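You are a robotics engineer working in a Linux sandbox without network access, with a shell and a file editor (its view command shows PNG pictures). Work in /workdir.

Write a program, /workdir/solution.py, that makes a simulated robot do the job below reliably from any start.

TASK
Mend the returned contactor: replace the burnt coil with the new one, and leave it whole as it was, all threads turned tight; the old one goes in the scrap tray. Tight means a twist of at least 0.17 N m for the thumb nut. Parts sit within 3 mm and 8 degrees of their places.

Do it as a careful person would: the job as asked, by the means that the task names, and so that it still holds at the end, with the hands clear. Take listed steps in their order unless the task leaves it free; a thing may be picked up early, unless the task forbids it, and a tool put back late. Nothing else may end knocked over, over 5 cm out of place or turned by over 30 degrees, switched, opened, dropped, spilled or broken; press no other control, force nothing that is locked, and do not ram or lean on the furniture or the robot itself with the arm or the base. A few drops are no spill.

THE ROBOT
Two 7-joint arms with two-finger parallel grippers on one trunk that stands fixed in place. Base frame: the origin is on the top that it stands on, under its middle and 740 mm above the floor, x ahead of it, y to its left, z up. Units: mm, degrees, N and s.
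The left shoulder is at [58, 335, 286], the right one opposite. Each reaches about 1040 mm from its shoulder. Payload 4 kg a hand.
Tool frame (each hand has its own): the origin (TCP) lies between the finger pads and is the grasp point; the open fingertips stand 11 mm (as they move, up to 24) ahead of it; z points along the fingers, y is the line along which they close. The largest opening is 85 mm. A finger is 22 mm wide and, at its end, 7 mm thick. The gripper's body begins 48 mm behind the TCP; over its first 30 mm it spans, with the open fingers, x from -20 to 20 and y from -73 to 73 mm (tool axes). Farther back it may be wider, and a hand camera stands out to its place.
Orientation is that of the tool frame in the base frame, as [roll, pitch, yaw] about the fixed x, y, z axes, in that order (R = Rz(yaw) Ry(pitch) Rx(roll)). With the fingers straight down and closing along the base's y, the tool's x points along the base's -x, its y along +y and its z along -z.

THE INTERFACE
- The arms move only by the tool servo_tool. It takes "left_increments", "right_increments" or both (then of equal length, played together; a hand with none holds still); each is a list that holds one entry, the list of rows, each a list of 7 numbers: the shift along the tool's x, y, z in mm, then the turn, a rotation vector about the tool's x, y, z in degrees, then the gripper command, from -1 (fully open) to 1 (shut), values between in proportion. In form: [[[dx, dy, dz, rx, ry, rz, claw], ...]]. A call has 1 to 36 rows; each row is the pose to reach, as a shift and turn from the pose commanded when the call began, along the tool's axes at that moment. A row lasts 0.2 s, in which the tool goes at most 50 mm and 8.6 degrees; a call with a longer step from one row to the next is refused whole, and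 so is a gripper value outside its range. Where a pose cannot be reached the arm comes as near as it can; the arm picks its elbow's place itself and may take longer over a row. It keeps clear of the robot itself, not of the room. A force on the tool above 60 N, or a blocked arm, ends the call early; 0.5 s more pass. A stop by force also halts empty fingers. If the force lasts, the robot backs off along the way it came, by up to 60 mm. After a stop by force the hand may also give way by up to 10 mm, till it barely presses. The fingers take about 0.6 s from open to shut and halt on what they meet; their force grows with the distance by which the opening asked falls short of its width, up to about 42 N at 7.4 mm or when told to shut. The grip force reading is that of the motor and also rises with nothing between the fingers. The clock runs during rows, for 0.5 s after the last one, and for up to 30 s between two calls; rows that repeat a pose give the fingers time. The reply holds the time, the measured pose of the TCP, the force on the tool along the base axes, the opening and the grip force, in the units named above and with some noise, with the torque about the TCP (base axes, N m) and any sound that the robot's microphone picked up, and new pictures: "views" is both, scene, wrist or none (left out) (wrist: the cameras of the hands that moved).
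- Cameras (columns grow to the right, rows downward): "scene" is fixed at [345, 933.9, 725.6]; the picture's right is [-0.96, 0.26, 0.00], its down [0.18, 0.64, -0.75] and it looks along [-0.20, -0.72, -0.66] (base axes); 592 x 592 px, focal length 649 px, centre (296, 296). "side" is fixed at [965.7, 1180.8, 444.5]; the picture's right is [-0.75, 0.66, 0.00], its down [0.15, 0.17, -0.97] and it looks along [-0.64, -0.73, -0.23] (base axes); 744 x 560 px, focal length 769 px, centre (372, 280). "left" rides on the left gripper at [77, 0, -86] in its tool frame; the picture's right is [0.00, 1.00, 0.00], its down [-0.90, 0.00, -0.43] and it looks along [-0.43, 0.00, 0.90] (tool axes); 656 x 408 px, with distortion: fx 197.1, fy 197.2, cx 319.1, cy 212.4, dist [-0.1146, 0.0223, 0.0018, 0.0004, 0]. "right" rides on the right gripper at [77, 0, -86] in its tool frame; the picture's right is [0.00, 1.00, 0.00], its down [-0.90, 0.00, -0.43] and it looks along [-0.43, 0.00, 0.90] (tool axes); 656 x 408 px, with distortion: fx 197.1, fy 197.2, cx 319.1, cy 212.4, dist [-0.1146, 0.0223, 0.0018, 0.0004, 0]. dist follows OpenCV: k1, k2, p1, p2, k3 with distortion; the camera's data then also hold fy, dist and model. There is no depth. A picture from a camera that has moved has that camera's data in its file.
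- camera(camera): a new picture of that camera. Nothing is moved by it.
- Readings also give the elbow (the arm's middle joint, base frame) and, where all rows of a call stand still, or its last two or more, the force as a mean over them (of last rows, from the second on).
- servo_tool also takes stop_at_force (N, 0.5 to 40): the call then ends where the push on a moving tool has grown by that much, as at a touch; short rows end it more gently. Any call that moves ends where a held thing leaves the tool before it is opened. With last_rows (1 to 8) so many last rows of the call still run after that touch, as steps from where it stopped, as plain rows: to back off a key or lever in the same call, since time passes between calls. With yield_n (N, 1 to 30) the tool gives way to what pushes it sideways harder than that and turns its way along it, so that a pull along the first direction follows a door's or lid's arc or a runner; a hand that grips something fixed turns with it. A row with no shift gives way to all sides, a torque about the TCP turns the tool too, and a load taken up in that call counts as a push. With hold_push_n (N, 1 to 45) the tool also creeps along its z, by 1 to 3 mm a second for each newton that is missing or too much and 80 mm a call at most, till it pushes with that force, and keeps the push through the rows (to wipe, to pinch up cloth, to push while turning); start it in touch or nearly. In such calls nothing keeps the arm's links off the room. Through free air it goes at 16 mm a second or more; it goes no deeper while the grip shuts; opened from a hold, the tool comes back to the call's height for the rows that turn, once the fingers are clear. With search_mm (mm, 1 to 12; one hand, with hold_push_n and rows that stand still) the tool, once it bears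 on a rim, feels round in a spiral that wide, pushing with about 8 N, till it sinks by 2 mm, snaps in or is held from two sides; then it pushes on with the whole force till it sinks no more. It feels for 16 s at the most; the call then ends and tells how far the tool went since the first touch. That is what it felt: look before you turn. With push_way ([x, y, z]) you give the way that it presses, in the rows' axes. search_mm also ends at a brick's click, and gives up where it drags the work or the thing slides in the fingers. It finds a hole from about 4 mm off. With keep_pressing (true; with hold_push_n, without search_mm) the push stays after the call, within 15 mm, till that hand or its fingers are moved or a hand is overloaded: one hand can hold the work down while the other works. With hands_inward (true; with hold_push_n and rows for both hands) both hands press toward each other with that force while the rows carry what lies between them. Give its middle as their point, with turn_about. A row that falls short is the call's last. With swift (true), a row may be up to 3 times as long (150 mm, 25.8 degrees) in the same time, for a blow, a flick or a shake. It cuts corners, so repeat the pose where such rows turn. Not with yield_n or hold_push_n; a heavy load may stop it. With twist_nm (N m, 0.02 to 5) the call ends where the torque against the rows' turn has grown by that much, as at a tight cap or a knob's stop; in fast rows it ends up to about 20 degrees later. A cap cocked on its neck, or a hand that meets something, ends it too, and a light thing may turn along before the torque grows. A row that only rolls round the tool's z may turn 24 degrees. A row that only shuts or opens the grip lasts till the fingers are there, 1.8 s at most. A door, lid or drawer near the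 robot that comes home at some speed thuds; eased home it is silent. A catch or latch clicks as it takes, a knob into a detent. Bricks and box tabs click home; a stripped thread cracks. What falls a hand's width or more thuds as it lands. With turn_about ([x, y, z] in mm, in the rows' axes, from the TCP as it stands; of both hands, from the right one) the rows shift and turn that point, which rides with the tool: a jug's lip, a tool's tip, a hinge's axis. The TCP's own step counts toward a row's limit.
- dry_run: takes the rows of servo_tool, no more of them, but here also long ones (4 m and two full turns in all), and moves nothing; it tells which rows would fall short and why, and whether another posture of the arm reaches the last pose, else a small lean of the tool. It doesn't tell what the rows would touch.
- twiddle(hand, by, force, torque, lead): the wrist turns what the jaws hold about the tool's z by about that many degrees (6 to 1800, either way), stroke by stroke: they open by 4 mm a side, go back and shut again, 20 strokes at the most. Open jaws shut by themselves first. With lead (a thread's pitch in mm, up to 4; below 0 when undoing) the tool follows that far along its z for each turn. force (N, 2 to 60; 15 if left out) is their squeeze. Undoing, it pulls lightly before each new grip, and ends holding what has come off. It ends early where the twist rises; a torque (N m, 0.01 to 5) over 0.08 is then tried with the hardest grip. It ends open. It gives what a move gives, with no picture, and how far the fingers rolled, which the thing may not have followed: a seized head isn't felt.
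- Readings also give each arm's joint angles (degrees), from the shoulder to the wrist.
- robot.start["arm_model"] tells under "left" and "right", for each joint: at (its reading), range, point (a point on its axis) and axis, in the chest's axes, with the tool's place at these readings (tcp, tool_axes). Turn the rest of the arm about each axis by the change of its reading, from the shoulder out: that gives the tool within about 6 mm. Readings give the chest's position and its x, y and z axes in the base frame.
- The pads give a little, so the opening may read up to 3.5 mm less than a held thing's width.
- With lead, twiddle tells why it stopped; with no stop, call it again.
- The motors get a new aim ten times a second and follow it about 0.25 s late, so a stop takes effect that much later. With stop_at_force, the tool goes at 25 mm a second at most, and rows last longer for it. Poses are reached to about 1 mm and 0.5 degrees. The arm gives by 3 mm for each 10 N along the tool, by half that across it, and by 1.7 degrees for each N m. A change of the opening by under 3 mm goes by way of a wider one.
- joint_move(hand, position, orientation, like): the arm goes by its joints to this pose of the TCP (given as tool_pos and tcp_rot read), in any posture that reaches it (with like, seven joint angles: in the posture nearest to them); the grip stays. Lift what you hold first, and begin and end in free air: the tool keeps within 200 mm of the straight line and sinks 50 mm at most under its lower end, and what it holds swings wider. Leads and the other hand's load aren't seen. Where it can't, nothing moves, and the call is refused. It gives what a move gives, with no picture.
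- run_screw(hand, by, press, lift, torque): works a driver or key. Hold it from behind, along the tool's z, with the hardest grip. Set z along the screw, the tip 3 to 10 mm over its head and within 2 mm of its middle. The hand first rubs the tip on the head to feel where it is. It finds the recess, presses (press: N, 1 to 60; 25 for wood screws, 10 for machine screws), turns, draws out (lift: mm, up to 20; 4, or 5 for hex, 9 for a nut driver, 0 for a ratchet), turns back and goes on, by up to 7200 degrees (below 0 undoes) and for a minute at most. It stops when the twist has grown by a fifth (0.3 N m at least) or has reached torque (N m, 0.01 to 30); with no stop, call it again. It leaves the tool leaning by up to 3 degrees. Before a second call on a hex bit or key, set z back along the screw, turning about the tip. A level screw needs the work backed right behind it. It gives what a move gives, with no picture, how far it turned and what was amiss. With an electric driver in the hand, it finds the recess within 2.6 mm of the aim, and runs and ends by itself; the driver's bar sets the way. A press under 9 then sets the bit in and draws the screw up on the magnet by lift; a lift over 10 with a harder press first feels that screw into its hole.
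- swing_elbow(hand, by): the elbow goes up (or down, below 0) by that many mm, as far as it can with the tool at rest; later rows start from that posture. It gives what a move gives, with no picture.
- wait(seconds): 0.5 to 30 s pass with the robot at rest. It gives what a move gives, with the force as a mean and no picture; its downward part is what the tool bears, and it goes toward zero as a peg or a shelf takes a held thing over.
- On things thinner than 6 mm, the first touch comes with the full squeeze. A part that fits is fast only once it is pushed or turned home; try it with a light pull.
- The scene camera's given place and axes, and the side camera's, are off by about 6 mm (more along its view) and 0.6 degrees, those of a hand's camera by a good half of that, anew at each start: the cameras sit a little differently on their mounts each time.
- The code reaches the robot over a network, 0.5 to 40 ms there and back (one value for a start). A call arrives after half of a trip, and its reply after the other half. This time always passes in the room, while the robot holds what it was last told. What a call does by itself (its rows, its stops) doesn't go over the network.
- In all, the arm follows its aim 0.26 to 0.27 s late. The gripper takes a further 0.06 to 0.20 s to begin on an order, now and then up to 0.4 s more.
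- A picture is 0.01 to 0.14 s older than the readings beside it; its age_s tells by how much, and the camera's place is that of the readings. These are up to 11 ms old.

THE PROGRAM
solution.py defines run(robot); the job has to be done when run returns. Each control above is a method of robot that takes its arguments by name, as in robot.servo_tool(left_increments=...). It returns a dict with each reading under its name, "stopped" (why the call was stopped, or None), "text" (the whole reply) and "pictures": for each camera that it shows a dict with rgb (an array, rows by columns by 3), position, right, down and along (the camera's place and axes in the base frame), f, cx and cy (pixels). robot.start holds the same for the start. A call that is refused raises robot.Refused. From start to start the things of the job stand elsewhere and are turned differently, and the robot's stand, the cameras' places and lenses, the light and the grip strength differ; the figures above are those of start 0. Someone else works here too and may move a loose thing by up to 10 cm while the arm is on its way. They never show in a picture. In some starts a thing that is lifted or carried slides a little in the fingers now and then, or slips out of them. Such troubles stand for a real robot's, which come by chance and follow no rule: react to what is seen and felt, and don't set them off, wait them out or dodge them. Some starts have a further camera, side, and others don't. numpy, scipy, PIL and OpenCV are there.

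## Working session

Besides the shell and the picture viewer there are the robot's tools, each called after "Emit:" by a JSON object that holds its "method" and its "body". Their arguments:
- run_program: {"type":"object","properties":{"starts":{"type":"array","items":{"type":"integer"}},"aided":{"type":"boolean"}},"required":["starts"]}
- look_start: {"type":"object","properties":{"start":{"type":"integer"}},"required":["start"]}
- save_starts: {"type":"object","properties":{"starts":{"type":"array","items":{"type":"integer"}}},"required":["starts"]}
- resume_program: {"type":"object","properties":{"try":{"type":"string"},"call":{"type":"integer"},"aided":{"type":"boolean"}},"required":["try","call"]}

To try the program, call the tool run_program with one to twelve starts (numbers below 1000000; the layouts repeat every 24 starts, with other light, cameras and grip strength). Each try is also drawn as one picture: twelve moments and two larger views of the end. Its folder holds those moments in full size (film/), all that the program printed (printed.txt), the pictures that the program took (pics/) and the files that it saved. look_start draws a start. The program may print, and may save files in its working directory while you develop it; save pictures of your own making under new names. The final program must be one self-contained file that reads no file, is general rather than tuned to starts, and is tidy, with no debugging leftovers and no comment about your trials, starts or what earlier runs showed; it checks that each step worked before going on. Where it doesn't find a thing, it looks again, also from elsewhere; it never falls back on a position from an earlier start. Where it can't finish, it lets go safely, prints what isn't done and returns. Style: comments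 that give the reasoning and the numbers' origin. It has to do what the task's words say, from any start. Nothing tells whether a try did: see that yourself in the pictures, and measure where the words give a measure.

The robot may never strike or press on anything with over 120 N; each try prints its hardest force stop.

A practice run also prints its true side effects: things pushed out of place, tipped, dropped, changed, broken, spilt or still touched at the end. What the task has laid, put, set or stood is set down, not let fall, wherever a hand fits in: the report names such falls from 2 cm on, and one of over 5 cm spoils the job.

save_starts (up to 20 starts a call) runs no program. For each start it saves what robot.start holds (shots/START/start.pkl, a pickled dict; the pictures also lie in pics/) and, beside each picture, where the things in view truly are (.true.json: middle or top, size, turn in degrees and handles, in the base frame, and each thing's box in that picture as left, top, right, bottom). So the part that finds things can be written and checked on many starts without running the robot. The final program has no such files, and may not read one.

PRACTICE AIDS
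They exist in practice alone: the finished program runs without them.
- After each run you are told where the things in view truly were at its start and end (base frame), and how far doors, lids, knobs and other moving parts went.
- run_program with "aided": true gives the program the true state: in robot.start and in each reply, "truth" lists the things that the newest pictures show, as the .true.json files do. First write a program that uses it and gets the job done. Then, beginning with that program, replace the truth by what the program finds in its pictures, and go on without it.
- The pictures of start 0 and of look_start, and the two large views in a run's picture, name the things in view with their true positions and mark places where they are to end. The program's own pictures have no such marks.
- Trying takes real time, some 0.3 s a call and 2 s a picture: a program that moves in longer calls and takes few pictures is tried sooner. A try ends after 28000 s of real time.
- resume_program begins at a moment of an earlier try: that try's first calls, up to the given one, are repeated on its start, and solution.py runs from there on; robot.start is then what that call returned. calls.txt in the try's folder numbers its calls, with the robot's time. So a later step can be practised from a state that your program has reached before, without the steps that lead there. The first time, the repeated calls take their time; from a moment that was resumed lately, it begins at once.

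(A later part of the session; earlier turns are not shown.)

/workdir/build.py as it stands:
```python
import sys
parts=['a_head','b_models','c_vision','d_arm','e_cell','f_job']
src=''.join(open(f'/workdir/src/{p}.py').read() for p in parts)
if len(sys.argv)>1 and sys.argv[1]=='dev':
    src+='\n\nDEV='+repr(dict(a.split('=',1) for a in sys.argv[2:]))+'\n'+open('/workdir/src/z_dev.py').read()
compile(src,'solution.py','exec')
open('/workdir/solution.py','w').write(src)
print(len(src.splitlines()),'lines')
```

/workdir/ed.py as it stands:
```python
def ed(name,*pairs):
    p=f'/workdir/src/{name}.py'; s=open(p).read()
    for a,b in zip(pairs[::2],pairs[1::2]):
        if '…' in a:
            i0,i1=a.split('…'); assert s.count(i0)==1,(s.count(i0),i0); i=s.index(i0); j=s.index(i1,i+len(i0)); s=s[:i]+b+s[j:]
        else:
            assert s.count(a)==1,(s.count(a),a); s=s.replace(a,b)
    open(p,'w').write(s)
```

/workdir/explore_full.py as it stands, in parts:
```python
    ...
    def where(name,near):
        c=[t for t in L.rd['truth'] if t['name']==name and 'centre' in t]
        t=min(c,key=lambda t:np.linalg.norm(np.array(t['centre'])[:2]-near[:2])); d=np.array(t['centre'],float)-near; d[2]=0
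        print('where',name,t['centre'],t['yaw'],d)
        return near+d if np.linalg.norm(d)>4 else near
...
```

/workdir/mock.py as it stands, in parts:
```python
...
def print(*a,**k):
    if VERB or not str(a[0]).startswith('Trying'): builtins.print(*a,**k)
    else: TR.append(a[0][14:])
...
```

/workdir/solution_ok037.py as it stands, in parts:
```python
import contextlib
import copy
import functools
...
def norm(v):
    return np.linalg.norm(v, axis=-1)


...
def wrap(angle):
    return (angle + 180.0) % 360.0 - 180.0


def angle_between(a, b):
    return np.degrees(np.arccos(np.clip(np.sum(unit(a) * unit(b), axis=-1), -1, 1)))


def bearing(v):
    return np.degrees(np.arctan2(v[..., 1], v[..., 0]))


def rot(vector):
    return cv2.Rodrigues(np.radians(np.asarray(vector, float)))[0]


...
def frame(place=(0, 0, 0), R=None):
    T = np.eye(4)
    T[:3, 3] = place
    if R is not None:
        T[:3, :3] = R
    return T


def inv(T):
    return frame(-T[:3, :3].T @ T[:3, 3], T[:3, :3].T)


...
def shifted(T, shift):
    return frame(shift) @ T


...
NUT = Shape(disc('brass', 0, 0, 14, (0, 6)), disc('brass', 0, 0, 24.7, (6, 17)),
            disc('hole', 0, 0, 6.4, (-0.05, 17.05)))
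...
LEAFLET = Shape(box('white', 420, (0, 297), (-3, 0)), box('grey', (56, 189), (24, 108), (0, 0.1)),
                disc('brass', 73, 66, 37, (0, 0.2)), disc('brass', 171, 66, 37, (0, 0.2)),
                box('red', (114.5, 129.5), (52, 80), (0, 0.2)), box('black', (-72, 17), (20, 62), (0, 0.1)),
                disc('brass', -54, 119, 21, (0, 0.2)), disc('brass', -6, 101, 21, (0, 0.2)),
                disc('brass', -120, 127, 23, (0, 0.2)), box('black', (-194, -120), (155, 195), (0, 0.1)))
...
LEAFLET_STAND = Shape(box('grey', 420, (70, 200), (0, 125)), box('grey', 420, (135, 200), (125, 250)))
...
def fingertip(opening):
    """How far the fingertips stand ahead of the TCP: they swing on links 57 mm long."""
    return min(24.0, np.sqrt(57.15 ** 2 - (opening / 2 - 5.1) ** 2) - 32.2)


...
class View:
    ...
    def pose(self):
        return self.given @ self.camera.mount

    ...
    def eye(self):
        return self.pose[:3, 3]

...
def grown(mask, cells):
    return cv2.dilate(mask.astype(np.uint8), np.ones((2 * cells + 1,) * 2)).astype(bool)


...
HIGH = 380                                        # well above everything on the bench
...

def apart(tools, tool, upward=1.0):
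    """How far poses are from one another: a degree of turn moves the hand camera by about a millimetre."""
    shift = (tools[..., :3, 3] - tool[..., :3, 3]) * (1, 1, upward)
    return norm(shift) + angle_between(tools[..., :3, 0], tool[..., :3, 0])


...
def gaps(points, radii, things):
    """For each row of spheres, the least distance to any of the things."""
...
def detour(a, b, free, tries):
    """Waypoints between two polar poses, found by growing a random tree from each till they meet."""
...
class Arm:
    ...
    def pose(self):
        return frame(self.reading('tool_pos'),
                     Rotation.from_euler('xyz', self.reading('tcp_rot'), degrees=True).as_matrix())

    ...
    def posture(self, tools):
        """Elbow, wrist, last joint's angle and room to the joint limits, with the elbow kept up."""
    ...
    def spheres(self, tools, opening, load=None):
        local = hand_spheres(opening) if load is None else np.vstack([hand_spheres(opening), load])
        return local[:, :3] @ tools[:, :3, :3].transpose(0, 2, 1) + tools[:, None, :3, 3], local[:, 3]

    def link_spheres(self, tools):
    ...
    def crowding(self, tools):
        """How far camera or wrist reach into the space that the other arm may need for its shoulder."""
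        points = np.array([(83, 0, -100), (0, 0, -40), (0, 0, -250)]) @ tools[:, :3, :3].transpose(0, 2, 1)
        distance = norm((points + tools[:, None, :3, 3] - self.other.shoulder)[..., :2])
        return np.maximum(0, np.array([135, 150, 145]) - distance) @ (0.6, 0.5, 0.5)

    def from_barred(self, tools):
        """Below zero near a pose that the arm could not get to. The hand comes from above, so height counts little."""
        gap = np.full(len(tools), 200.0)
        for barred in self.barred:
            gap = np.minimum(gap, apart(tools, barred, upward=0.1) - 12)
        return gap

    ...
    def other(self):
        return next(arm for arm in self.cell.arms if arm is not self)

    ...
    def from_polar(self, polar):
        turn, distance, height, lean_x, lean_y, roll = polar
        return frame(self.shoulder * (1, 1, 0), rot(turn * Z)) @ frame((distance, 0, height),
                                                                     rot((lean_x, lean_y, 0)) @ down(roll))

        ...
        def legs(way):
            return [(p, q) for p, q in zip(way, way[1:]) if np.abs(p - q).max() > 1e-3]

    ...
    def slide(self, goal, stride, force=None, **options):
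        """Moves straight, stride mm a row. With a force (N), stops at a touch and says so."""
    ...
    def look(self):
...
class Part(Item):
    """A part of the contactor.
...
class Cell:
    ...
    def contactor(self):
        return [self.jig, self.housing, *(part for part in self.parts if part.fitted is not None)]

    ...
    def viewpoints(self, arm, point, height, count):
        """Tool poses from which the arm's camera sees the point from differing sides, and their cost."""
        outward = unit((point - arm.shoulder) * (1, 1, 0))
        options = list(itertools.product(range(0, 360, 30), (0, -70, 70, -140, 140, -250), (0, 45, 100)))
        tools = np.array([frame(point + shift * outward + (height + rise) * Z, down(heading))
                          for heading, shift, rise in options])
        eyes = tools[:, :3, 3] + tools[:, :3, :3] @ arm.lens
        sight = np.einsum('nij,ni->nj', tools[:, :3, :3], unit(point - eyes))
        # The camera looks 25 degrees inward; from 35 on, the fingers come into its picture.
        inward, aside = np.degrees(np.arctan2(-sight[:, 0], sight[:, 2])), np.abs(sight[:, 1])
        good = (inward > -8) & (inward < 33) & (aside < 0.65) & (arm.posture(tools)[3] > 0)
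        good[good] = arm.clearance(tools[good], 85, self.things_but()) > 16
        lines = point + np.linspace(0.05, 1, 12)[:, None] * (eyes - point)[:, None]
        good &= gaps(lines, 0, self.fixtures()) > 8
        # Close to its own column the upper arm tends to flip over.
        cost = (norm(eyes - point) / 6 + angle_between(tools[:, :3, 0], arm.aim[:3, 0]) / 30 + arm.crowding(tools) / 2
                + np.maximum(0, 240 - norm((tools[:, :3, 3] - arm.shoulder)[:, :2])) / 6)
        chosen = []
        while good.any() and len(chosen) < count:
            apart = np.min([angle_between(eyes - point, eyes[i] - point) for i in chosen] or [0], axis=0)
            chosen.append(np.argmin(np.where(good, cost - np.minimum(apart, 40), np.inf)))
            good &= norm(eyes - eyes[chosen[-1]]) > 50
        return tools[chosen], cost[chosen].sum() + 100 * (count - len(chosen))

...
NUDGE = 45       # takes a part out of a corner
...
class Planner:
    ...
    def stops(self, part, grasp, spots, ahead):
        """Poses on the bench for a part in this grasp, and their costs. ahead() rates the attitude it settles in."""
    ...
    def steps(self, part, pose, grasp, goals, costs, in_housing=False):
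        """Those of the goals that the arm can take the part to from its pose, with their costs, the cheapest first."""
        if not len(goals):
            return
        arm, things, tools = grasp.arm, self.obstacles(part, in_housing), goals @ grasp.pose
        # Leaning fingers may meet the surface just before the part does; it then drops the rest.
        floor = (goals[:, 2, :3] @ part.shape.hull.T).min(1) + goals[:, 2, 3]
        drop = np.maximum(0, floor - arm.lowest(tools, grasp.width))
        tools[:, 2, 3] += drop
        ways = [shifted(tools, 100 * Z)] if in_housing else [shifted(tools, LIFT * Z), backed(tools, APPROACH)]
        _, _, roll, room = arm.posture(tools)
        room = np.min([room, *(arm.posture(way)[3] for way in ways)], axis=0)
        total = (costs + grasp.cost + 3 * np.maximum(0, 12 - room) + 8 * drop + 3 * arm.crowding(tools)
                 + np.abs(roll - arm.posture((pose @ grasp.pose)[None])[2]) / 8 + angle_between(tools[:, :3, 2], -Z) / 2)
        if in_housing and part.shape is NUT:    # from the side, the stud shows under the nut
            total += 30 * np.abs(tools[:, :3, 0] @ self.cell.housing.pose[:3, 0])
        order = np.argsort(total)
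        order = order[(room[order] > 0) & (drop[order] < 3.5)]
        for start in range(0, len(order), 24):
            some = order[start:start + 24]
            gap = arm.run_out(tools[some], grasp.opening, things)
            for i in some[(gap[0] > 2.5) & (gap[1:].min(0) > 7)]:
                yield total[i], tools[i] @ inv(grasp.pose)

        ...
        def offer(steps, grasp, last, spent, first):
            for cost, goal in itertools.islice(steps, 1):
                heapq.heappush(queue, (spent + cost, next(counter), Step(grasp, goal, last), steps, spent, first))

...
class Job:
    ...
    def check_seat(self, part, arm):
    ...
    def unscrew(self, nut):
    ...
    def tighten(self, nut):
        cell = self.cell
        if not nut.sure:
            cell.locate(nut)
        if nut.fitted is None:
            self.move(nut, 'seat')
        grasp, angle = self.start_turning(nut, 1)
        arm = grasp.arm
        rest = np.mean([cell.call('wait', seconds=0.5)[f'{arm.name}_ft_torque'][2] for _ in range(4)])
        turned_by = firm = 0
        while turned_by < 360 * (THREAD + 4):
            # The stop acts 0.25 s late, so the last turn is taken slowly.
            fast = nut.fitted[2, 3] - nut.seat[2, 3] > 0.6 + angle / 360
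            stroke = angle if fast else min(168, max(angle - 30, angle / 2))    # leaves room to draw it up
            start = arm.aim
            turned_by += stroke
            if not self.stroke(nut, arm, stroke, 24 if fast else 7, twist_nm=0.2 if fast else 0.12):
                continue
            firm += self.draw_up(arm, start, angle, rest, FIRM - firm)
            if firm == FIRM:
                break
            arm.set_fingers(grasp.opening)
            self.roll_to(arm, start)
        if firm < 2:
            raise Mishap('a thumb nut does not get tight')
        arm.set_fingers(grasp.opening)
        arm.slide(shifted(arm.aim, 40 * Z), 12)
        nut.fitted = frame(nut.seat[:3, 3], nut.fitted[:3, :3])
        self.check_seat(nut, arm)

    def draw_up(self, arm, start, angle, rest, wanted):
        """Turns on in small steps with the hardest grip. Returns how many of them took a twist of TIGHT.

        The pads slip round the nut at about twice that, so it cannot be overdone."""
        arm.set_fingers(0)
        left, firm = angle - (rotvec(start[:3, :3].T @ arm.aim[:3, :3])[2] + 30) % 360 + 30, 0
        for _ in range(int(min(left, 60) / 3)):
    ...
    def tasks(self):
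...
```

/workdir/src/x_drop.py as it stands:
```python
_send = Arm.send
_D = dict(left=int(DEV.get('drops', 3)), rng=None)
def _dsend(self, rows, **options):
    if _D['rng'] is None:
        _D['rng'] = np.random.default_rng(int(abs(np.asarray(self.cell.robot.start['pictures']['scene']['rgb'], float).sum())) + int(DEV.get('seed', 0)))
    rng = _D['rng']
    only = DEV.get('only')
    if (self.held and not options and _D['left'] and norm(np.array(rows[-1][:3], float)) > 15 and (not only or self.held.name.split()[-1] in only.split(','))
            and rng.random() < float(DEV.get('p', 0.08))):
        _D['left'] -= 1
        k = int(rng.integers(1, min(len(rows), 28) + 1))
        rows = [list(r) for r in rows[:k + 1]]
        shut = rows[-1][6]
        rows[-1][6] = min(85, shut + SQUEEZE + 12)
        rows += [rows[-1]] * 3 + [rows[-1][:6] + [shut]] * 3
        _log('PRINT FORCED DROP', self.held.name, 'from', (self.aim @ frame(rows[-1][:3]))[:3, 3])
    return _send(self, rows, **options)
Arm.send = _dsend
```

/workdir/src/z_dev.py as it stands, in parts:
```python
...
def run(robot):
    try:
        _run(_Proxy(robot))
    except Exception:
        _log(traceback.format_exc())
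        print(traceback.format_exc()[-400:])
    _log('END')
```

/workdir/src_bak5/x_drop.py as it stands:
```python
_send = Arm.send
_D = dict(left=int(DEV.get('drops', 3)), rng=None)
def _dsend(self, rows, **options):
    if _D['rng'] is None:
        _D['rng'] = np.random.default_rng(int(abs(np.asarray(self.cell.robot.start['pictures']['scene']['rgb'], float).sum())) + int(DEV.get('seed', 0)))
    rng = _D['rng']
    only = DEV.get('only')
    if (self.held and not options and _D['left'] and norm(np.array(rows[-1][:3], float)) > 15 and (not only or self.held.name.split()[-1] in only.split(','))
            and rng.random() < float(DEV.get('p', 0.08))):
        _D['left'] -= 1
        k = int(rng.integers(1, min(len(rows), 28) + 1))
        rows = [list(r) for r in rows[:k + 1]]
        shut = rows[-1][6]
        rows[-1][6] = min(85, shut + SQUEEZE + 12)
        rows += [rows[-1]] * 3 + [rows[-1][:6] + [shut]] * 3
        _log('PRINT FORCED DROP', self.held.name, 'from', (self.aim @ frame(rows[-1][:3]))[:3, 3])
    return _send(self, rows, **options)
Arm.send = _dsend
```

Emit:
{"method": "run_program", "body": {"starts": [48,50,52,55]}}

```text
start 48: the program ran to its end; ended at 990 s after 432 calls; force stops 0; side effects: none; picture: runs/037_start48/film.png
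truly, at the start (base frame, mm): new coil middle [68.0, -102.0, 22.0], turned 25.0 degrees; contact head middle [110.0, 175.0, 79.0], turned 90.0 degrees; thumb nut middle [110.0, 141.0, 110.0], turned 90.0 degrees; thumb nut middle [110.0, 209.0, 110.0], turned 90.0 degrees; burnt coil middle [112.0, 175.0, 42.0], turned 90.0 degrees; scrap tray top [191.0, 510.0, 4.0], turned 127.0 degrees; magnet housing middle [110.0, 175.0, 62.0], turned 90.0 degrees; spare coil kit board middle [145.0, -133.0, 4.0], turned 85.0 degrees; scrap tray middle [191.0, 510.0, 15.0], turned 127.0 degrees; repair jig middle [110.0, 175.0, 9.0], turned 90.0 degrees
truly, at the end (base frame, mm): new coil middle [112.0, 174.0, 42.0], turned 90.0 degrees; sprung armature middle [111.0, 174.0, 70.0], turned 89.0 degrees; contact head middle [109.0, 175.0, 79.0], turned 89.0 degrees; thumb nut middle [109.0, 141.0, 110.0], turned 75.0 degrees; thumb nut middle [110.0, 209.0, 110.0], turned 0.0 degrees; burnt coil middle [202.0, 492.0, 21.0], turned -89.0 degrees; scrap tray top [191.0, 510.0, 4.0], turned 127.0 degrees; magnet housing middle [110.0, 175.0, 62.0], turned 89.0 degrees; repair jig middle [110.0, 175.0, 9.0], turned 90.0 degrees; coil change leaflet middle [-119.0, 270.0, 133.0], turned 89.0 degrees; spare coil kit board middle [145.0, -133.0, 4.0], turned 85.0 degrees; yellow box middle [-50.0, 655.0, 8.0], turned 91.0 degrees; scrap tray middle [191.0, 510.0, 15.0], turned 127.0 degrees
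The contactor is mended.

start 50: the program ran to its end; ended at 1097 s after 481 calls; force stops 0; side effects: none; picture: runs/037_start50/film.png
truly, at the start (base frame, mm): new coil middle [153.0, -420.0, 21.0], turned 103.0 degrees; contact head middle [60.0, -175.0, 79.0], turned 90.0 degrees; thumb nut middle [60.0, -209.0, 110.0], turned 90.0 degrees; thumb nut middle [60.0, -141.0, 110.0], turned 90.0 degrees; burnt coil middle [61.0, -175.0, 42.0], turned 90.0 degrees; scrap tray top [51.0, 156.0, 4.0], turned 65.0 degrees; spare coil kit board middle [137.0, -503.0, 4.0], turned 108.0 degrees
truly, at the end (base frame, mm): new coil middle [62.0, -175.0, 42.0], turned 90.0 degrees; contact head middle [60.0, -175.0, 79.0], turned 90.0 degrees; thumb nut middle [60.0, -209.0, 110.0], turned -66.0 degrees; thumb nut middle [60.0, -141.0, 110.0], turned -55.0 degrees; burnt coil middle [51.0, 151.0, 21.0], turned 118.0 degrees; scrap tray top [51.0, 156.0, 4.0], turned 65.0 degrees; magnet housing middle [60.0, -175.0, 62.0], turned 90.0 degrees; repair jig middle [60.0, -175.0, 9.0], turned 90.0 degrees; coil change leaflet middle [-226.0, -208.0, 133.0], turned 105.0 degrees; spare coil kit board middle [137.0, -503.0, 4.0], turned 108.0 degrees; scrap tray middle [51.0, 156.0, 15.0], turned 65.0 degrees
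The contactor is mended.

start 52: the program ran to its end; ended at 933 s after 404 calls; force stops 0; side effects: none; picture: runs/037_start52/film.png
truly, at the start (base frame, mm): new coil middle [197.0, 409.0, 17.0], turned 98.0 degrees; contact head middle [140.0, 175.0, 79.0], turned -90.0 degrees; thumb nut middle [140.0, 209.0, 110.0], turned -90.0 degrees; thumb nut middle [140.0, 141.0, 110.0], turned -90.0 degrees; burnt coil middle [138.0, 175.0, 42.0], turned -90.0 degrees; scrap tray top [102.0, -177.0, 4.0], turned -88.0 degrees; coil change leaflet middle [444.0, 205.0, 133.0], turned -78.0 degrees; magnet housing middle [140.0, 175.0, 62.0], turned -90.0 degrees; repair jig middle [140.0, 175.0, 9.0], turned -90.0 degrees; yellow box middle [300.0, -305.0, 8.0], turned -89.0 degrees; scrap tray middle [102.0, -177.0, 15.0], turned -88.0 degrees
truly, at the end (base frame, mm): new coil middle [138.0, 176.0, 42.0], turned -91.0 degrees; contact head middle [140.0, 176.0, 79.0], turned -91.0 degrees; thumb nut middle [140.0, 209.0, 110.0], turned 128.0 degrees; thumb nut middle [139.0, 141.0, 110.0], turned -148.0 degrees; burnt coil middle [104.0, -174.0, 21.0], turned -120.0 degrees; scrap tray top [102.0, -177.0, 4.0], turned -88.0 degrees; magnet housing middle [140.0, 175.0, 62.0], turned -91.0 degrees; repair jig middle [140.0, 175.0, 9.0], turned -90.0 degrees; coil change leaflet middle [444.0, 205.0, 133.0], turned -78.0 degrees; spare coil kit board middle [53.0, 482.0, 4.0], turned -80.0 degrees
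The contactor is mended.

start 55: the program ran to its end; ended at 808 s after 359 calls; force stops 0; side effects: none; picture: runs/037_start55/film.png
truly, at the start (base frame, mm): new coil middle [700.0, 673.0, 17.0], turned 164.0 degrees; contact head middle [364.0, 378.0, 79.0], turned -135.0 degrees; thumb nut middle [388.0, 402.0, 110.0], turned -135.0 degrees; thumb nut middle [340.0, 354.0, 110.0], turned -135.0 degrees; burnt coil middle [363.0, 379.0, 42.0], turned -135.0 degrees; scrap tray top [123.0, 130.0, 4.0], turned -157.0 degrees; coil change leaflet middle [591.0, 209.0, 133.0], turned -120.0 degrees; magnet housing middle [364.0, 378.0, 62.0], turned -135.0 degrees; spare coil kit board middle [536.0, 595.0, 4.0], turned -114.0 degrees; repair jig middle [364.0, 378.0, 9.0], turned -135.0 degrees; scrap tray middle [123.0, 130.0, 15.0], turned -157.0 degrees; yellow box middle [138.0, -74.0, 8.0], turned -134.0 degrees
truly, at the end (base frame, mm): new coil middle [364.0, 380.0, 42.0], turned -136.0 degrees; contact head middle [364.0, 379.0, 79.0], turned -136.0 degrees; thumb nut middle [389.0, 402.0, 110.0], turned 172.0 degrees; thumb nut middle [340.0, 355.0, 110.0], turned 114.0 degrees; burnt coil middle [124.0, 126.0, 21.0], turned 104.0 degrees; scrap tray top [123.0, 130.0, 4.0], turned -157.0 degrees; magnet housing middle [364.0, 378.0, 62.0], turned -136.0 degrees; repair jig middle [364.0, 378.0, 9.0], turned -135.0 degrees; coil change leaflet middle [591.0, 209.0, 133.0], turned -120.0 degrees; spare coil kit board middle [536.0, 595.0, 4.0], turned -114.0 degrees; scrap tray middle [123.0, 130.0, 15.0], turned -157.0 degrees
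The contactor is mended.
```

```bash
cd /workdir && cp solution.py solution_ok037.py && ls runs | tail -5 && ls runs/037_start48 && cat runs/037_start*/printed.txt
```

```text
036_start45
037_start48
037_start50
037_start52
037_start55
calls.txt
film
film.png
pics
printed.txt
solution.py
The contactor is mended.
The contactor is mended.
The contactor is mended.
The contactor is mended.
```

View /workdir/runs/037_start50/film.png

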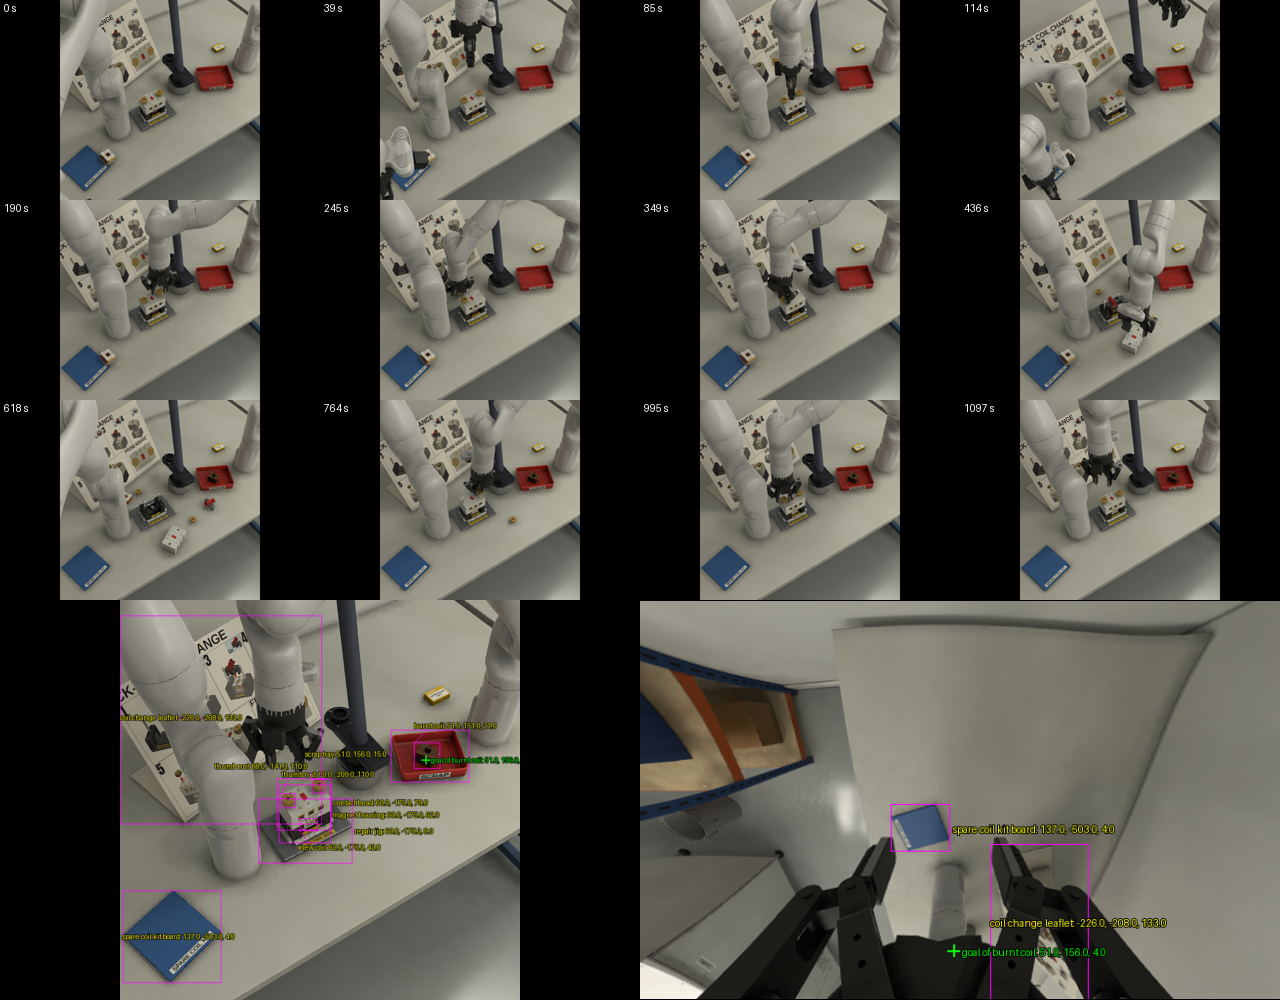

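```bash
cd /workdir && python3 -m pyflakes solution.py 2>&1 | head; python3 -m pycodestyle --version 2>&1 | head -1; awk 'length>120 {print FILENAME":"FNR": "length": "$0}' src/[a-f]_*.py; python3 - <<'EOF'
import ast,re
src=open('/workdir/solution.py').read(); t=ast.parse(src)
# unused locals and unreferenced names
for f in ast.walk(t):
    if isinstance(f,ast.FunctionDef):
        st={n.id for n in ast.walk(f) if isinstance(n,ast.Name) and isinstance(n.ctx,ast.Store)}|{a.arg for a in f.args.args}
        ld={n.id for n in ast.walk(f) if isinstance(n,ast.Name) and isinstance(n.ctx,ast.Load)}
        u=st-ld-{'_','self'}
        if u: print('unused',f.name,u)
        if len(re.findall(r'\b'+f.name+r'\b',src))<2: print('unreferenced',f.name)
for n in t.body:
    if isinstance(n,ast.Assign):
        for x in ast.walk(n.targets[0]):
            if isinstance(x,ast.Name) and len(re.findall(r'\b'+x.id+r'\b',src))<2: print('const',x.id)
for a in set(re.findall(r'self\.(\w+)',src)):
    if len(re.findall(r'\b'+a+r'\b',src))<2: print('attr',a)
for m in re.findall(r"^    '(\w+)': \(\(",src,re.M):
    if src.count(f"'{m}'")<2: print('material',m)
EOF
```

```text
python3.13: No module named pyflakes
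python3.13: No module named pycodestyle
src/c_vision.py:172: 127:             by_camera = -np.c_[across, np.radians(np.cross(points - view.eye, across))] @ np.kron(np.eye(2), view.pose[:3, :3])
src/c_vision.py:285: 128:         busy = np.isin(owner, [i for i, t in enumerate(others) if t.shape in (LEAFLET, LEAFLET_STAND)]) | (owner >= len(others))
src/d_arm.py:119: 131:         rests = [self.from_polar([turn, distance, HIGH, 0, 0, 0]) for turn in range(-165, 166, 15) for distance in (270, 380, 490)]
src/d_arm.py:188: 126:         return np.hstack([a[:, None] + t * (b - a)[:, None] for a, b in ((elbow, wrist), (self.shoulder[None], elbow))]), 50.0
src/d_arm.py:206: 121:         palm = np.array([(0, side * (42 + opening / 10), -70) for side in (1, -1)]) @ tools[:, :3, :3].transpose(0, 2, 1)
src/d_arm.py:290: 124:             way = next((way for way in ways if all(test(p, q) for p, q in legs(way))), None) or detour(a, b, test, patience)
src/e_cell.py:83: 129:     return Part('thumb nut', NUT, {'brass': 1}, 30, (34 * side, 0, 102), 12, (0, 0, 27.5), [(Y, (0, 0, 11.5)), (Z, (0, 0, 8.5))])
src/f_job.py:54: 127:         groups.append([(frame(tip - fingertip(width) * z, np.column_stack([x, y, z])), width, 30 + 0.3 * abs(lean) + 12 * rank)
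src/f_job.py:182: 121:                  + np.abs(roll - arm.posture((pose @ grasp.pose)[None])[2]) / 8 + angle_between(tools[:, :3, 2], -Z) / 2)
src/f_job.py:211: 124:                     offer(self.steps(part, pose, grasp, *self.stops(part, grasp, spots, ahead)), grasp, False, spent, first)
src/f_job.py:253: 131:             tools, shift = shifted(hands, top if on_top else part.centre - behind * way - 3 * Z), (NUDGE + 10 * (not on_top)) * way
src/f_job.py:426: 125:         touched = arm.slide(shifted(tool, (leeway - 1) * Z), 5, force=4) or arm.slide(shifted(tool, -leeway * Z), 1, force=3)
src/f_job.py:502: 128:             turns = [angle_between(part.pose[:3, 0], seat[:3, :3] @ rot(turn * Z) @ X) for turn in range(0, 360, part.symmetry)]
src/f_job.py:702: 122:         tasks += [(f'fit the {part.name}', self.move, part, 'seat') for part in (cell.new_coil, cell.armature, cell.head)]
```

```bash
cd /workdir && cat > e4.py <<'EOF'
from ed import ed
ed('a_head','import contextlib\n','''"""Changes the burnt coil of a contactor.

The order is the leaflet's: thumb nuts, head, armature and burnt coil come out, then the new coil,
armature, head and nuts go in, and the nuts are turned tight.

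Things are found by fitting box-and-disc models of them to the pictures of the hand cameras.
Every pick and place is planned from what is seen then, for either arm, with stops on the bench
where a part has to be handed over or set upright. Each step is checked by sight or by feel; one
that fails raises Mishap, and is tried again after a fresh look.
"""

import contextlib
''')
ed('c_vision',
'''            by_camera = -np.c_[across, np.radians(np.cross(points - view.eye, across))] @ np.kron(np.eye(2), view.pose[:3, :3])
''','''            by_eye = np.c_[across, np.radians(np.cross(points - view.eye, across))]
            by_camera = -by_eye @ np.kron(np.eye(2), view.pose[:3, :3])
''',
'''        busy = np.isin(owner, [i for i, t in enumerate(others) if t.shape in (LEAFLET, LEAFLET_STAND)]) | (owner >= len(others))
        shown = inside & ~grown(busy, 2)
''','''        drawn_on = [i for i, other in enumerate(others) if other.shape in (LEAFLET, LEAFLET_STAND)]
        shown = inside & ~grown(np.isin(owner, drawn_on) | (owner >= len(others)), 2)
''')
ed('d_arm',
'''        rests = [self.from_polar([turn, distance, HIGH, 0, 0, 0]) for turn in range(-165, 166, 15) for distance in (270, 380, 490)]
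''','''        rests = [self.from_polar([turn, distance, HIGH, 0, 0, 0])
                 for turn in range(-165, 166, 15) for distance in (270, 380, 490)]
''',
'''        return np.hstack([a[:, None] + t * (b - a)[:, None] for a, b in ((elbow, wrist), (self.shoulder[None], elbow))]), 50.0
''','''        links = (elbow, wrist), (self.shoulder[None], elbow)
        return np.hstack([a[:, None] + t * (b - a)[:, None] for a, b in links]), 50.0
''',
'''        palm = np.array([(0, side * (42 + opening / 10), -70) for side in (1, -1)]) @ tools[:, :3, :3].transpose(0, 2, 1)
        gap = np.min([gap, gaps(palm + tools[:, None, :3, 3], 31, [self.other.tower]), self.from_barred(tools)], axis=0)
''','''        palm = carried(tools, [(0, side * (42 + opening / 10), -70) for side in (1, -1)])
        gap = np.min([gap, gaps(palm, 31, [self.other.tower]), self.from_barred(tools)], axis=0)
''',
'''        return local[:, :3] @ tools[:, :3, :3].transpose(0, 2, 1) + tools[:, None, :3, 3], local[:, 3]
''','''        return carried(tools, local[:, :3]), local[:, 3]
''',
'''        points = np.array([(83, 0, -100), (0, 0, -40), (0, 0, -250)]) @ tools[:, :3, :3].transpose(0, 2, 1)
        distance = norm((points + tools[:, None, :3, 3] - self.other.shoulder)[..., :2])
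''','''        points = carried(tools, [(83, 0, -100), (0, 0, -40), (0, 0, -250)])
        distance = norm((points - self.other.shoulder)[..., :2])
''',
'''def apart(tools, tool, upward=1.0):''','''def carried(tools, points):
    """Where points of the tool frame are at each of the tool poses."""
    return np.asarray(points) @ tools[:, :3, :3].transpose(0, 2, 1) + tools[:, None, :3, 3]


def apart(tools, tool, upward=1.0):''',
'''            way = next((way for way in ways if all(test(p, q) for p, q in legs(way))), None) or detour(a, b, test, patience)
''','''            plain = (way for way in ways if all(test(p, q) for p, q in legs(way)))
            way = next(plain, None) or detour(a, b, test, patience)
''')
ed('e_cell',
'''    return Part('thumb nut', NUT, {'brass': 1}, 30, (34 * side, 0, 102), 12, (0, 0, 27.5), [(Y, (0, 0, 11.5)), (Z, (0, 0, 8.5))])
''','''    return Part('thumb nut', NUT, {'brass': 1}, 30, (34 * side, 0, 102), 12, (0, 0, 27.5),
                [(Y, (0, 0, 11.5)), (Z, (0, 0, 8.5))])
''',
'''            apart = np.min([angle_between(eyes - point, eyes[i] - point) for i in chosen] or [0], axis=0)
            chosen.append(np.argmin(np.where(good, cost - np.minimum(apart, 40), np.inf)))
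''','''            novelty = np.min([angle_between(eyes - point, eyes[i] - point) for i in chosen] or [0], axis=0)
            chosen.append(np.argmin(np.where(good, cost - np.minimum(novelty, 40), np.inf)))
''')
ed('f_job',
'''        groups.append([(frame(tip - fingertip(width) * z, np.column_stack([x, y, z])), width, 30 + 0.3 * abs(lean) + 12 * rank)
                       for rank, tip in enumerate(tips)])
''','''        R, cost = np.column_stack([x, y, z]), 30 + 0.3 * abs(lean)
        groups.append([(frame(tip - fingertip(width) * z, R), width, cost + 12 * k) for k, tip in enumerate(tips)])
''',
'''        total = (costs + grasp.cost + 3 * np.maximum(0, 12 - room) + 8 * drop + 3 * arm.crowding(tools)
                 + np.abs(roll - arm.posture((pose @ grasp.pose)[None])[2]) / 8 + angle_between(tools[:, :3, 2], -Z) / 2)
''','''        rolled, lean = np.abs(roll - arm.posture((pose @ grasp.pose)[None])[2]), angle_between(tools[:, :3, 2], -Z)
        total = (costs + grasp.cost + 3 * np.maximum(0, 12 - room) + 8 * drop + 3 * arm.crowding(tools)
                 + rolled / 8 + lean / 2)
''',
'''                    offer(self.steps(part, pose, grasp, *self.stops(part, grasp, spots, ahead)), grasp, False, spent, first)
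''','''                    stops = self.stops(part, grasp, spots, ahead)
                    offer(self.steps(part, pose, grasp, *stops), grasp, False, spent, first)
''',
'''            tools, shift = shifted(hands, top if on_top else part.centre - behind * way - 3 * Z), (NUDGE + 10 * (not on_top)) * way
''','''            tools = shifted(hands, top if on_top else part.centre - behind * way - 3 * Z)
            shift = (NUDGE + 10 * (not on_top)) * way
''',
'''        touched = arm.slide(shifted(tool, (leeway - 1) * Z), 5, force=4) or arm.slide(shifted(tool, -leeway * Z), 1, force=3)
''','''        touched = (arm.slide(shifted(tool, (leeway - 1) * Z), 5, force=4)
                   or arm.slide(shifted(tool, -leeway * Z), 1, force=3))
''',
'''            turns = [angle_between(part.pose[:3, 0], seat[:3, :3] @ rot(turn * Z) @ X) for turn in range(0, 360, part.symmetry)]
            if part.fitted is None or norm((part.pose - seat)[:3, 3]) > 2.5 or part.shape is not NUT and min(turns) > 6:
''','''            off = inv(seat) @ part.pose
            askew = abs(wrap(bearing(off[:3, 0]) * 360 / part.symmetry)) * part.symmetry / 360
            if part.fitted is None or norm(off[:3, 3]) > 2.5 or part.shape is not NUT and askew > 6:
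''',
'''        tasks += [(f'fit the {part.name}', self.move, part, 'seat') for part in (cell.new_coil, cell.armature, cell.head)]
''','''        for part in (cell.new_coil, cell.armature, cell.head):
            tasks.append((f'fit the {part.name}', self.move, part, 'seat'))
''',
'''        nut.fitted = frame(nut.seat[:3, 3], nut.fitted[:3, :3])
        self.check_seat(nut, arm)
''','''        nut.fitted = frame(nut.seat[:3, 3], nut.fitted[:3, :3])
        try:
            self.check_seat(nut, arm)
        except Mishap:
            # Tight short of its seat, it has started askew, and must come off to go on anew.
            if nut.fitted is not None and nut.fitted[2, 3] - nut.seat[2, 3] > 2.5:
                self.unscrew(nut)
            raise
''')
EOF
python3 e4.py && grep -n "wrap(" src/[a-f]_*.py | head; sed -i "s/    _log('END')/    import resource\n    _log('END', resource.getrusage(resource.RUSAGE_SELF).ru_maxrss \/\/ 1000, 'MB')/" src/z_dev.py && python3 build.py dev limit=4000 extra=x_drop.py drops=3 p=0.08 seed=1 && OMP_NUM_THREADS=1 python3 mock.py 2,7 0.2 | cut -c1-250
```

```text
src/a_head.py:41:def wrap(angle):
src/f_job.py:507:            askew = abs(wrap(bearing(off[:3, 0]) * 360 / part.symmetry)) * part.symmetry / 360
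2497 lines
2 left ok lifts 11 drops 0 nudges 0 t 676 cpu 14 tight 4.6 other 28 strokes [216.0, 72.0] {} edge [135, 95, 235, 235, 96] len 2882 h [132, 132, 150, 246, 214]
7 left ok lifts 10 drops 0 nudges 0 t 561 cpu 4 tight 109.5 other 2 strokes [216.0, 216.0] {} edge [185, 235, 235, 235, 235] len 3028 h [137, 137, 137, 130, 132]
```

```bash
cd /workdir && python3 - <<'EOF'
from ed import ed
ed('f_job','''            askew = abs(wrap(bearing(off[:3, 0]) * 360 / part.symmetry)) * part.symmetry / 360
''','''            askew = min(abs(wrap(bearing(off[:3, 0]) - turn)) for turn in range(0, 360, part.symmetry))
''')
EOF
python3 build.py dev limit=4500 extra=x_drop.py drops=3 p=0.08 seed=1
```

```text
2497 lines
```

Emit:
{"method": "run_program", "body": {"starts": [74,66,56,72,53,49], "aided": true}}

```text
start 74: the program ran to its end; ended at 1266 s after 561 calls; force stops 0; side effects: none; picture: runs/038_start74/film.png
truly, at the start (base frame, mm): new coil middle [153.0, -420.0, 21.0], turned 103.0 degrees; contact head middle [60.0, -175.0, 79.0], turned 90.0 degrees; thumb nut middle [60.0, -209.0, 110.0], turned 90.0 degrees; thumb nut middle [60.0, -141.0, 110.0], turned 90.0 degrees; burnt coil middle [61.0, -175.0, 42.0], turned 90.0 degrees; scrap tray top [51.0, 156.0, 4.0], turned 65.0 degrees; spare coil kit board middle [137.0, -503.0, 4.0], turned 108.0 degrees
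truly, at the end (base frame, mm): new coil middle [62.0, -175.0, 42.0], turned 89.0 degrees; contact head middle [60.0, -176.0, 79.0], turned 89.0 degrees; thumb nut middle [60.0, -209.0, 110.0], turned -89.0 degrees; thumb nut middle [61.0, -141.0, 110.0], turned 146.0 degrees; burnt coil middle [58.0, 137.0, 22.0], turned 67.0 degrees; magnet housing middle [60.0, -175.0, 62.0], turned 89.0 degrees; repair jig middle [60.0, -175.0, 9.0], turned 90.0 degrees; coil change leaflet middle [-228.0, -209.0, 133.0], turned 106.0 degrees; spare coil kit board middle [137.0, -502.0, 4.0], turned 108.0 degrees; scrap tray middle [51.0, 156.0, 15.0], turned 65.0 degrees
Trying again: the thumb nut slipped out of the fingers.
Trying again: the burnt coil slipped out of the fingers.
Trying again: the head is not where it was.
Trying again: the left arm fell short of a pose.
The contactor is mended.

start 66: the program ran to its end; ended at 1785 s after 734 calls; force stops 0; side effects: none; picture: runs/038_start66/film.png
truly, at the start (base frame, mm): new coil middle [87.0, -91.0, 25.0], turned 64.0 degrees; contact head middle [10.0, 175.0, 79.0], turned 90.0 degrees; thumb nut middle [10.0, 141.0, 110.0], turned 90.0 degrees; thumb nut middle [10.0, 209.0, 110.0], turned 90.0 degrees; scrap tray top [40.0, 490.0, 4.0], turned 96.0 degrees
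truly, at the end (base frame, mm): new coil middle [12.0, 176.0, 42.0], turned 90.0 degrees; sprung armature middle [11.0, 176.0, 70.0], turned -91.0 degrees; contact head middle [10.0, 176.0, 79.0], turned -90.0 degrees; thumb nut middle [10.0, 142.0, 110.0], turned -50.0 degrees; thumb nut middle [10.0, 210.0, 110.0], turned -77.0 degrees; burnt coil middle [40.0, 487.0, 21.0], turned -121.0 degrees; scrap tray top [40.0, 490.0, 4.0], turned 96.0 degrees; magnet housing middle [10.0, 176.0, 62.0], turned 89.0 degrees; repair jig middle [10.0, 175.0, 9.0], turned 90.0 degrees; coil change leaflet middle [-261.0, 282.0, 133.0], turned 86.0 degrees; spare coil kit board middle [57.0, -141.0, 4.0], turned 116.0 degrees; scrap tray middle [40.0, 490.0, 15.0], turned 96.0 degrees
Trying again: the armature slipped out of the fingers.
Trying again: there is no way to move the armature.
Trying again: there is no way to move the armature.
Trying again: there is no way to move the armature.
Trying again: the left arm fell short of a pose.
Trying again: the left arm fell short of a pose.
Trying again: the left arm fell short of a pose.
Trying again: the armature slipped out of the fingers.
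Trying again: the armature is not where it was.
Trying again: the head slipped out of the fingers.
The contactor is mended.

start 56: the program ran to its end; ended at 1009 s after 430 calls; force stops 0; side effects: none; picture: runs/038_start56/film.png
truly, at the start (base frame, mm): new coil middle [182.0, 346.0, 17.0], turned -173.0 degrees; contact head middle [140.0, 175.0, 79.0], turned -90.0 degrees; thumb nut middle [140.0, 209.0, 110.0], turned -90.0 degrees; thumb nut middle [140.0, 141.0, 110.0], turned -90.0 degrees; burnt coil middle [138.0, 175.0, 42.0], turned -90.0 degrees; scrap tray top [94.0, -188.0, 4.0], turned -97.0 degrees; coil change leaflet middle [369.0, 202.0, 133.0], turned -100.0 degrees; magnet housing middle [140.0, 175.0, 62.0], turned -90.0 degrees; repair jig middle [140.0, 175.0, 9.0], turned -90.0 degrees
truly, at the end (base frame, mm): new coil middle [138.0, 174.0, 42.0], turned -90.0 degrees; contact head middle [139.0, 175.0, 79.0], turned -90.0 degrees; thumb nut middle [140.0, 209.0, 110.0], turned 144.0 degrees; thumb nut middle [139.0, 141.0, 110.0], turned 125.0 degrees; burnt coil middle [97.0, -185.0, 21.0], turned -123.0 degrees; scrap tray top [94.0, -188.0, 4.0], turned -97.0 degrees; magnet housing middle [139.0, 175.0, 62.0], turned -90.0 degrees; repair jig middle [140.0, 175.0, 9.0], turned -90.0 degrees; coil change leaflet middle [369.0, 202.0, 133.0], turned -100.0 degrees; spare coil kit board middle [88.0, 453.0, 4.0], turned -90.0 degrees
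Trying again: the new coil slipped out of the fingers.
The contactor is mended.

start 72: the program ran to its end; ended at 792 s after 314 calls; force stops 0; side effects: none; picture: runs/038_start72/film.png
truly, at the start (base frame, mm): new coil middle [68.0, -102.0, 22.0], turned 25.0 degrees; contact head middle [110.0, 175.0, 79.0], turned 90.0 degrees; thumb nut middle [110.0, 141.0, 110.0], turned 90.0 degrees; thumb nut middle [110.0, 209.0, 110.0], turned 90.0 degrees; burnt coil middle [112.0, 175.0, 42.0], turned 90.0 degrees; scrap tray top [191.0, 510.0, 4.0], turned 127.0 degrees; scrap tray middle [191.0, 510.0, 15.0], turned 127.0 degrees; magnet housing middle [110.0, 175.0, 62.0], turned 90.0 degrees; spare coil kit board middle [145.0, -133.0, 4.0], turned 85.0 degrees
truly, at the end (base frame, mm): new coil middle [68.0, -102.0, 22.0], turned 25.0 degrees; contact head middle [110.0, 175.0, 79.0], turned 90.0 degrees; thumb nut middle [110.0, 141.0, 110.0], turned 90.0 degrees; thumb nut middle [-1.0, 47.0, 11.0], turned -118.0 degrees; burnt coil middle [111.0, 174.0, 42.0], turned 90.0 degrees; scrap tray top [191.0, 510.0, 4.0], turned 127.0 degrees; magnet housing middle [110.0, 175.0, 62.0], turned 90.0 degrees; repair jig middle [110.0, 175.0, 9.0], turned 90.0 degrees; yellow box middle [-50.0, 655.0, 8.0], turned 91.0 degrees; scrap tray middle [191.0, 510.0, 15.0], turned 127.0 degrees; coil change leaflet middle [-120.0, 270.0, 133.0], turned 89.0 degrees; spare coil kit board middle [145.0, -133.0, 4.0], turned 85.0 degrees
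Trying again: the thumb nut slipped out of the fingers.
Stopped: the thumb nut is nowhere to be seen. Not done: lay the nut aside; undo a thumb nut; lay the nut aside; lift off the head; lift out the armature; put the burnt coil in the scrap tray; fit the new coil; fit the armature; fit the head; put on and tighten a thumb nut; put on and tighten a thumb nut.

start 53: the program ran to its end; ended at 1490 s after 583 calls; force stops 0; side effects: rw armature on the floor; picture: runs/038_start53/film.png
truly, at the start (base frame, mm): new coil middle [209.0, -444.0, 17.0], turned 90.0 degrees; contact head middle [60.0, -175.0, 79.0], turned 90.0 degrees; thumb nut middle [60.0, -209.0, 110.0], turned 90.0 degrees; thumb nut middle [60.0, -141.0, 110.0], turned 90.0 degrees; burnt coil middle [61.0, -175.0, 42.0], turned 90.0 degrees; scrap tray top [134.0, 86.0, 4.0], turned 97.0 degrees
truly, at the end (base frame, mm): new coil middle [63.0, -175.0, 42.0], turned 90.0 degrees; contact head middle [-53.0, 158.0, 23.0], turned 30.0 degrees; thumb nut middle [-173.0, -52.0, 9.0], turned 52.0 degrees; thumb nut middle [-61.0, -173.0, 9.0], turned -12.0 degrees; burnt coil middle [134.0, 86.0, 21.0], turned -31.0 degrees; scrap tray top [134.0, 86.0, 4.0], turned 97.0 degrees; yellow box middle [-100.0, 305.0, 8.0], turned 91.0 degrees; coil change leaflet middle [-193.0, -302.0, 133.0], turned 102.0 degrees; scrap tray middle [134.0, 86.0, 15.0], turned 97.0 degrees
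Trying again: the thumb nut slipped out of the fingers.
Trying again: the armature slipped out of the fingers.
Trying again: the armature slipped out of the fingers.
Stopped: the armature is nowhere to be seen. Not done: fit the armature; fit the head; put on and tighten a thumb nut; put on and tighten a thumb nut.

start 49: the program ran to its end; ended at 872 s after 393 calls; force stops 0; side effects: none; picture: runs/038_start49/film.png
truly, at the start (base frame, mm): new coil middle [480.0, 492.0, 17.0], turned -78.0 degrees; contact head middle [364.0, 378.0, 79.0], turned -135.0 degrees; thumb nut middle [388.0, 402.0, 110.0], turned -135.0 degrees; thumb nut middle [340.0, 354.0, 110.0], turned -135.0 degrees; burnt coil middle [363.0, 379.0, 42.0], turned -135.0 degrees; scrap tray top [130.0, 132.0, 4.0], turned -138.0 degrees; magnet housing middle [364.0, 378.0, 62.0], turned -135.0 degrees; coil change leaflet middle [564.0, 235.0, 133.0], turned -141.0 degrees; repair jig middle [364.0, 378.0, 9.0], turned -135.0 degrees; scrap tray middle [130.0, 132.0, 15.0], turned -138.0 degrees; yellow box middle [138.0, -74.0, 8.0], turned -134.0 degrees
truly, at the end (base frame, mm): new coil middle [363.0, 379.0, 42.0], turned -136.0 degrees; contact head middle [364.0, 378.0, 79.0], turned -135.0 degrees; thumb nut middle [388.0, 402.0, 110.0], turned -102.0 degrees; thumb nut middle [340.0, 354.0, 110.0], turned -161.0 degrees; burnt coil middle [129.0, 128.0, 21.0], turned 105.0 degrees; scrap tray top [130.0, 132.0, 4.0], turned -138.0 degrees; magnet housing middle [364.0, 378.0, 62.0], turned -136.0 degrees; repair jig middle [364.0, 378.0, 9.0], turned -135.0 degrees; coil change leaflet middle [564.0, 235.0, 133.0], turned -141.0 degrees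; spare coil kit board middle [558.0, 639.0, 4.0], turned -131.0 degrees; scrap tray middle [130.0, 132.0, 15.0], turned -138.0 degrees
Trying again: the armature slipped out of the fingers.
The contactor is mended.
```

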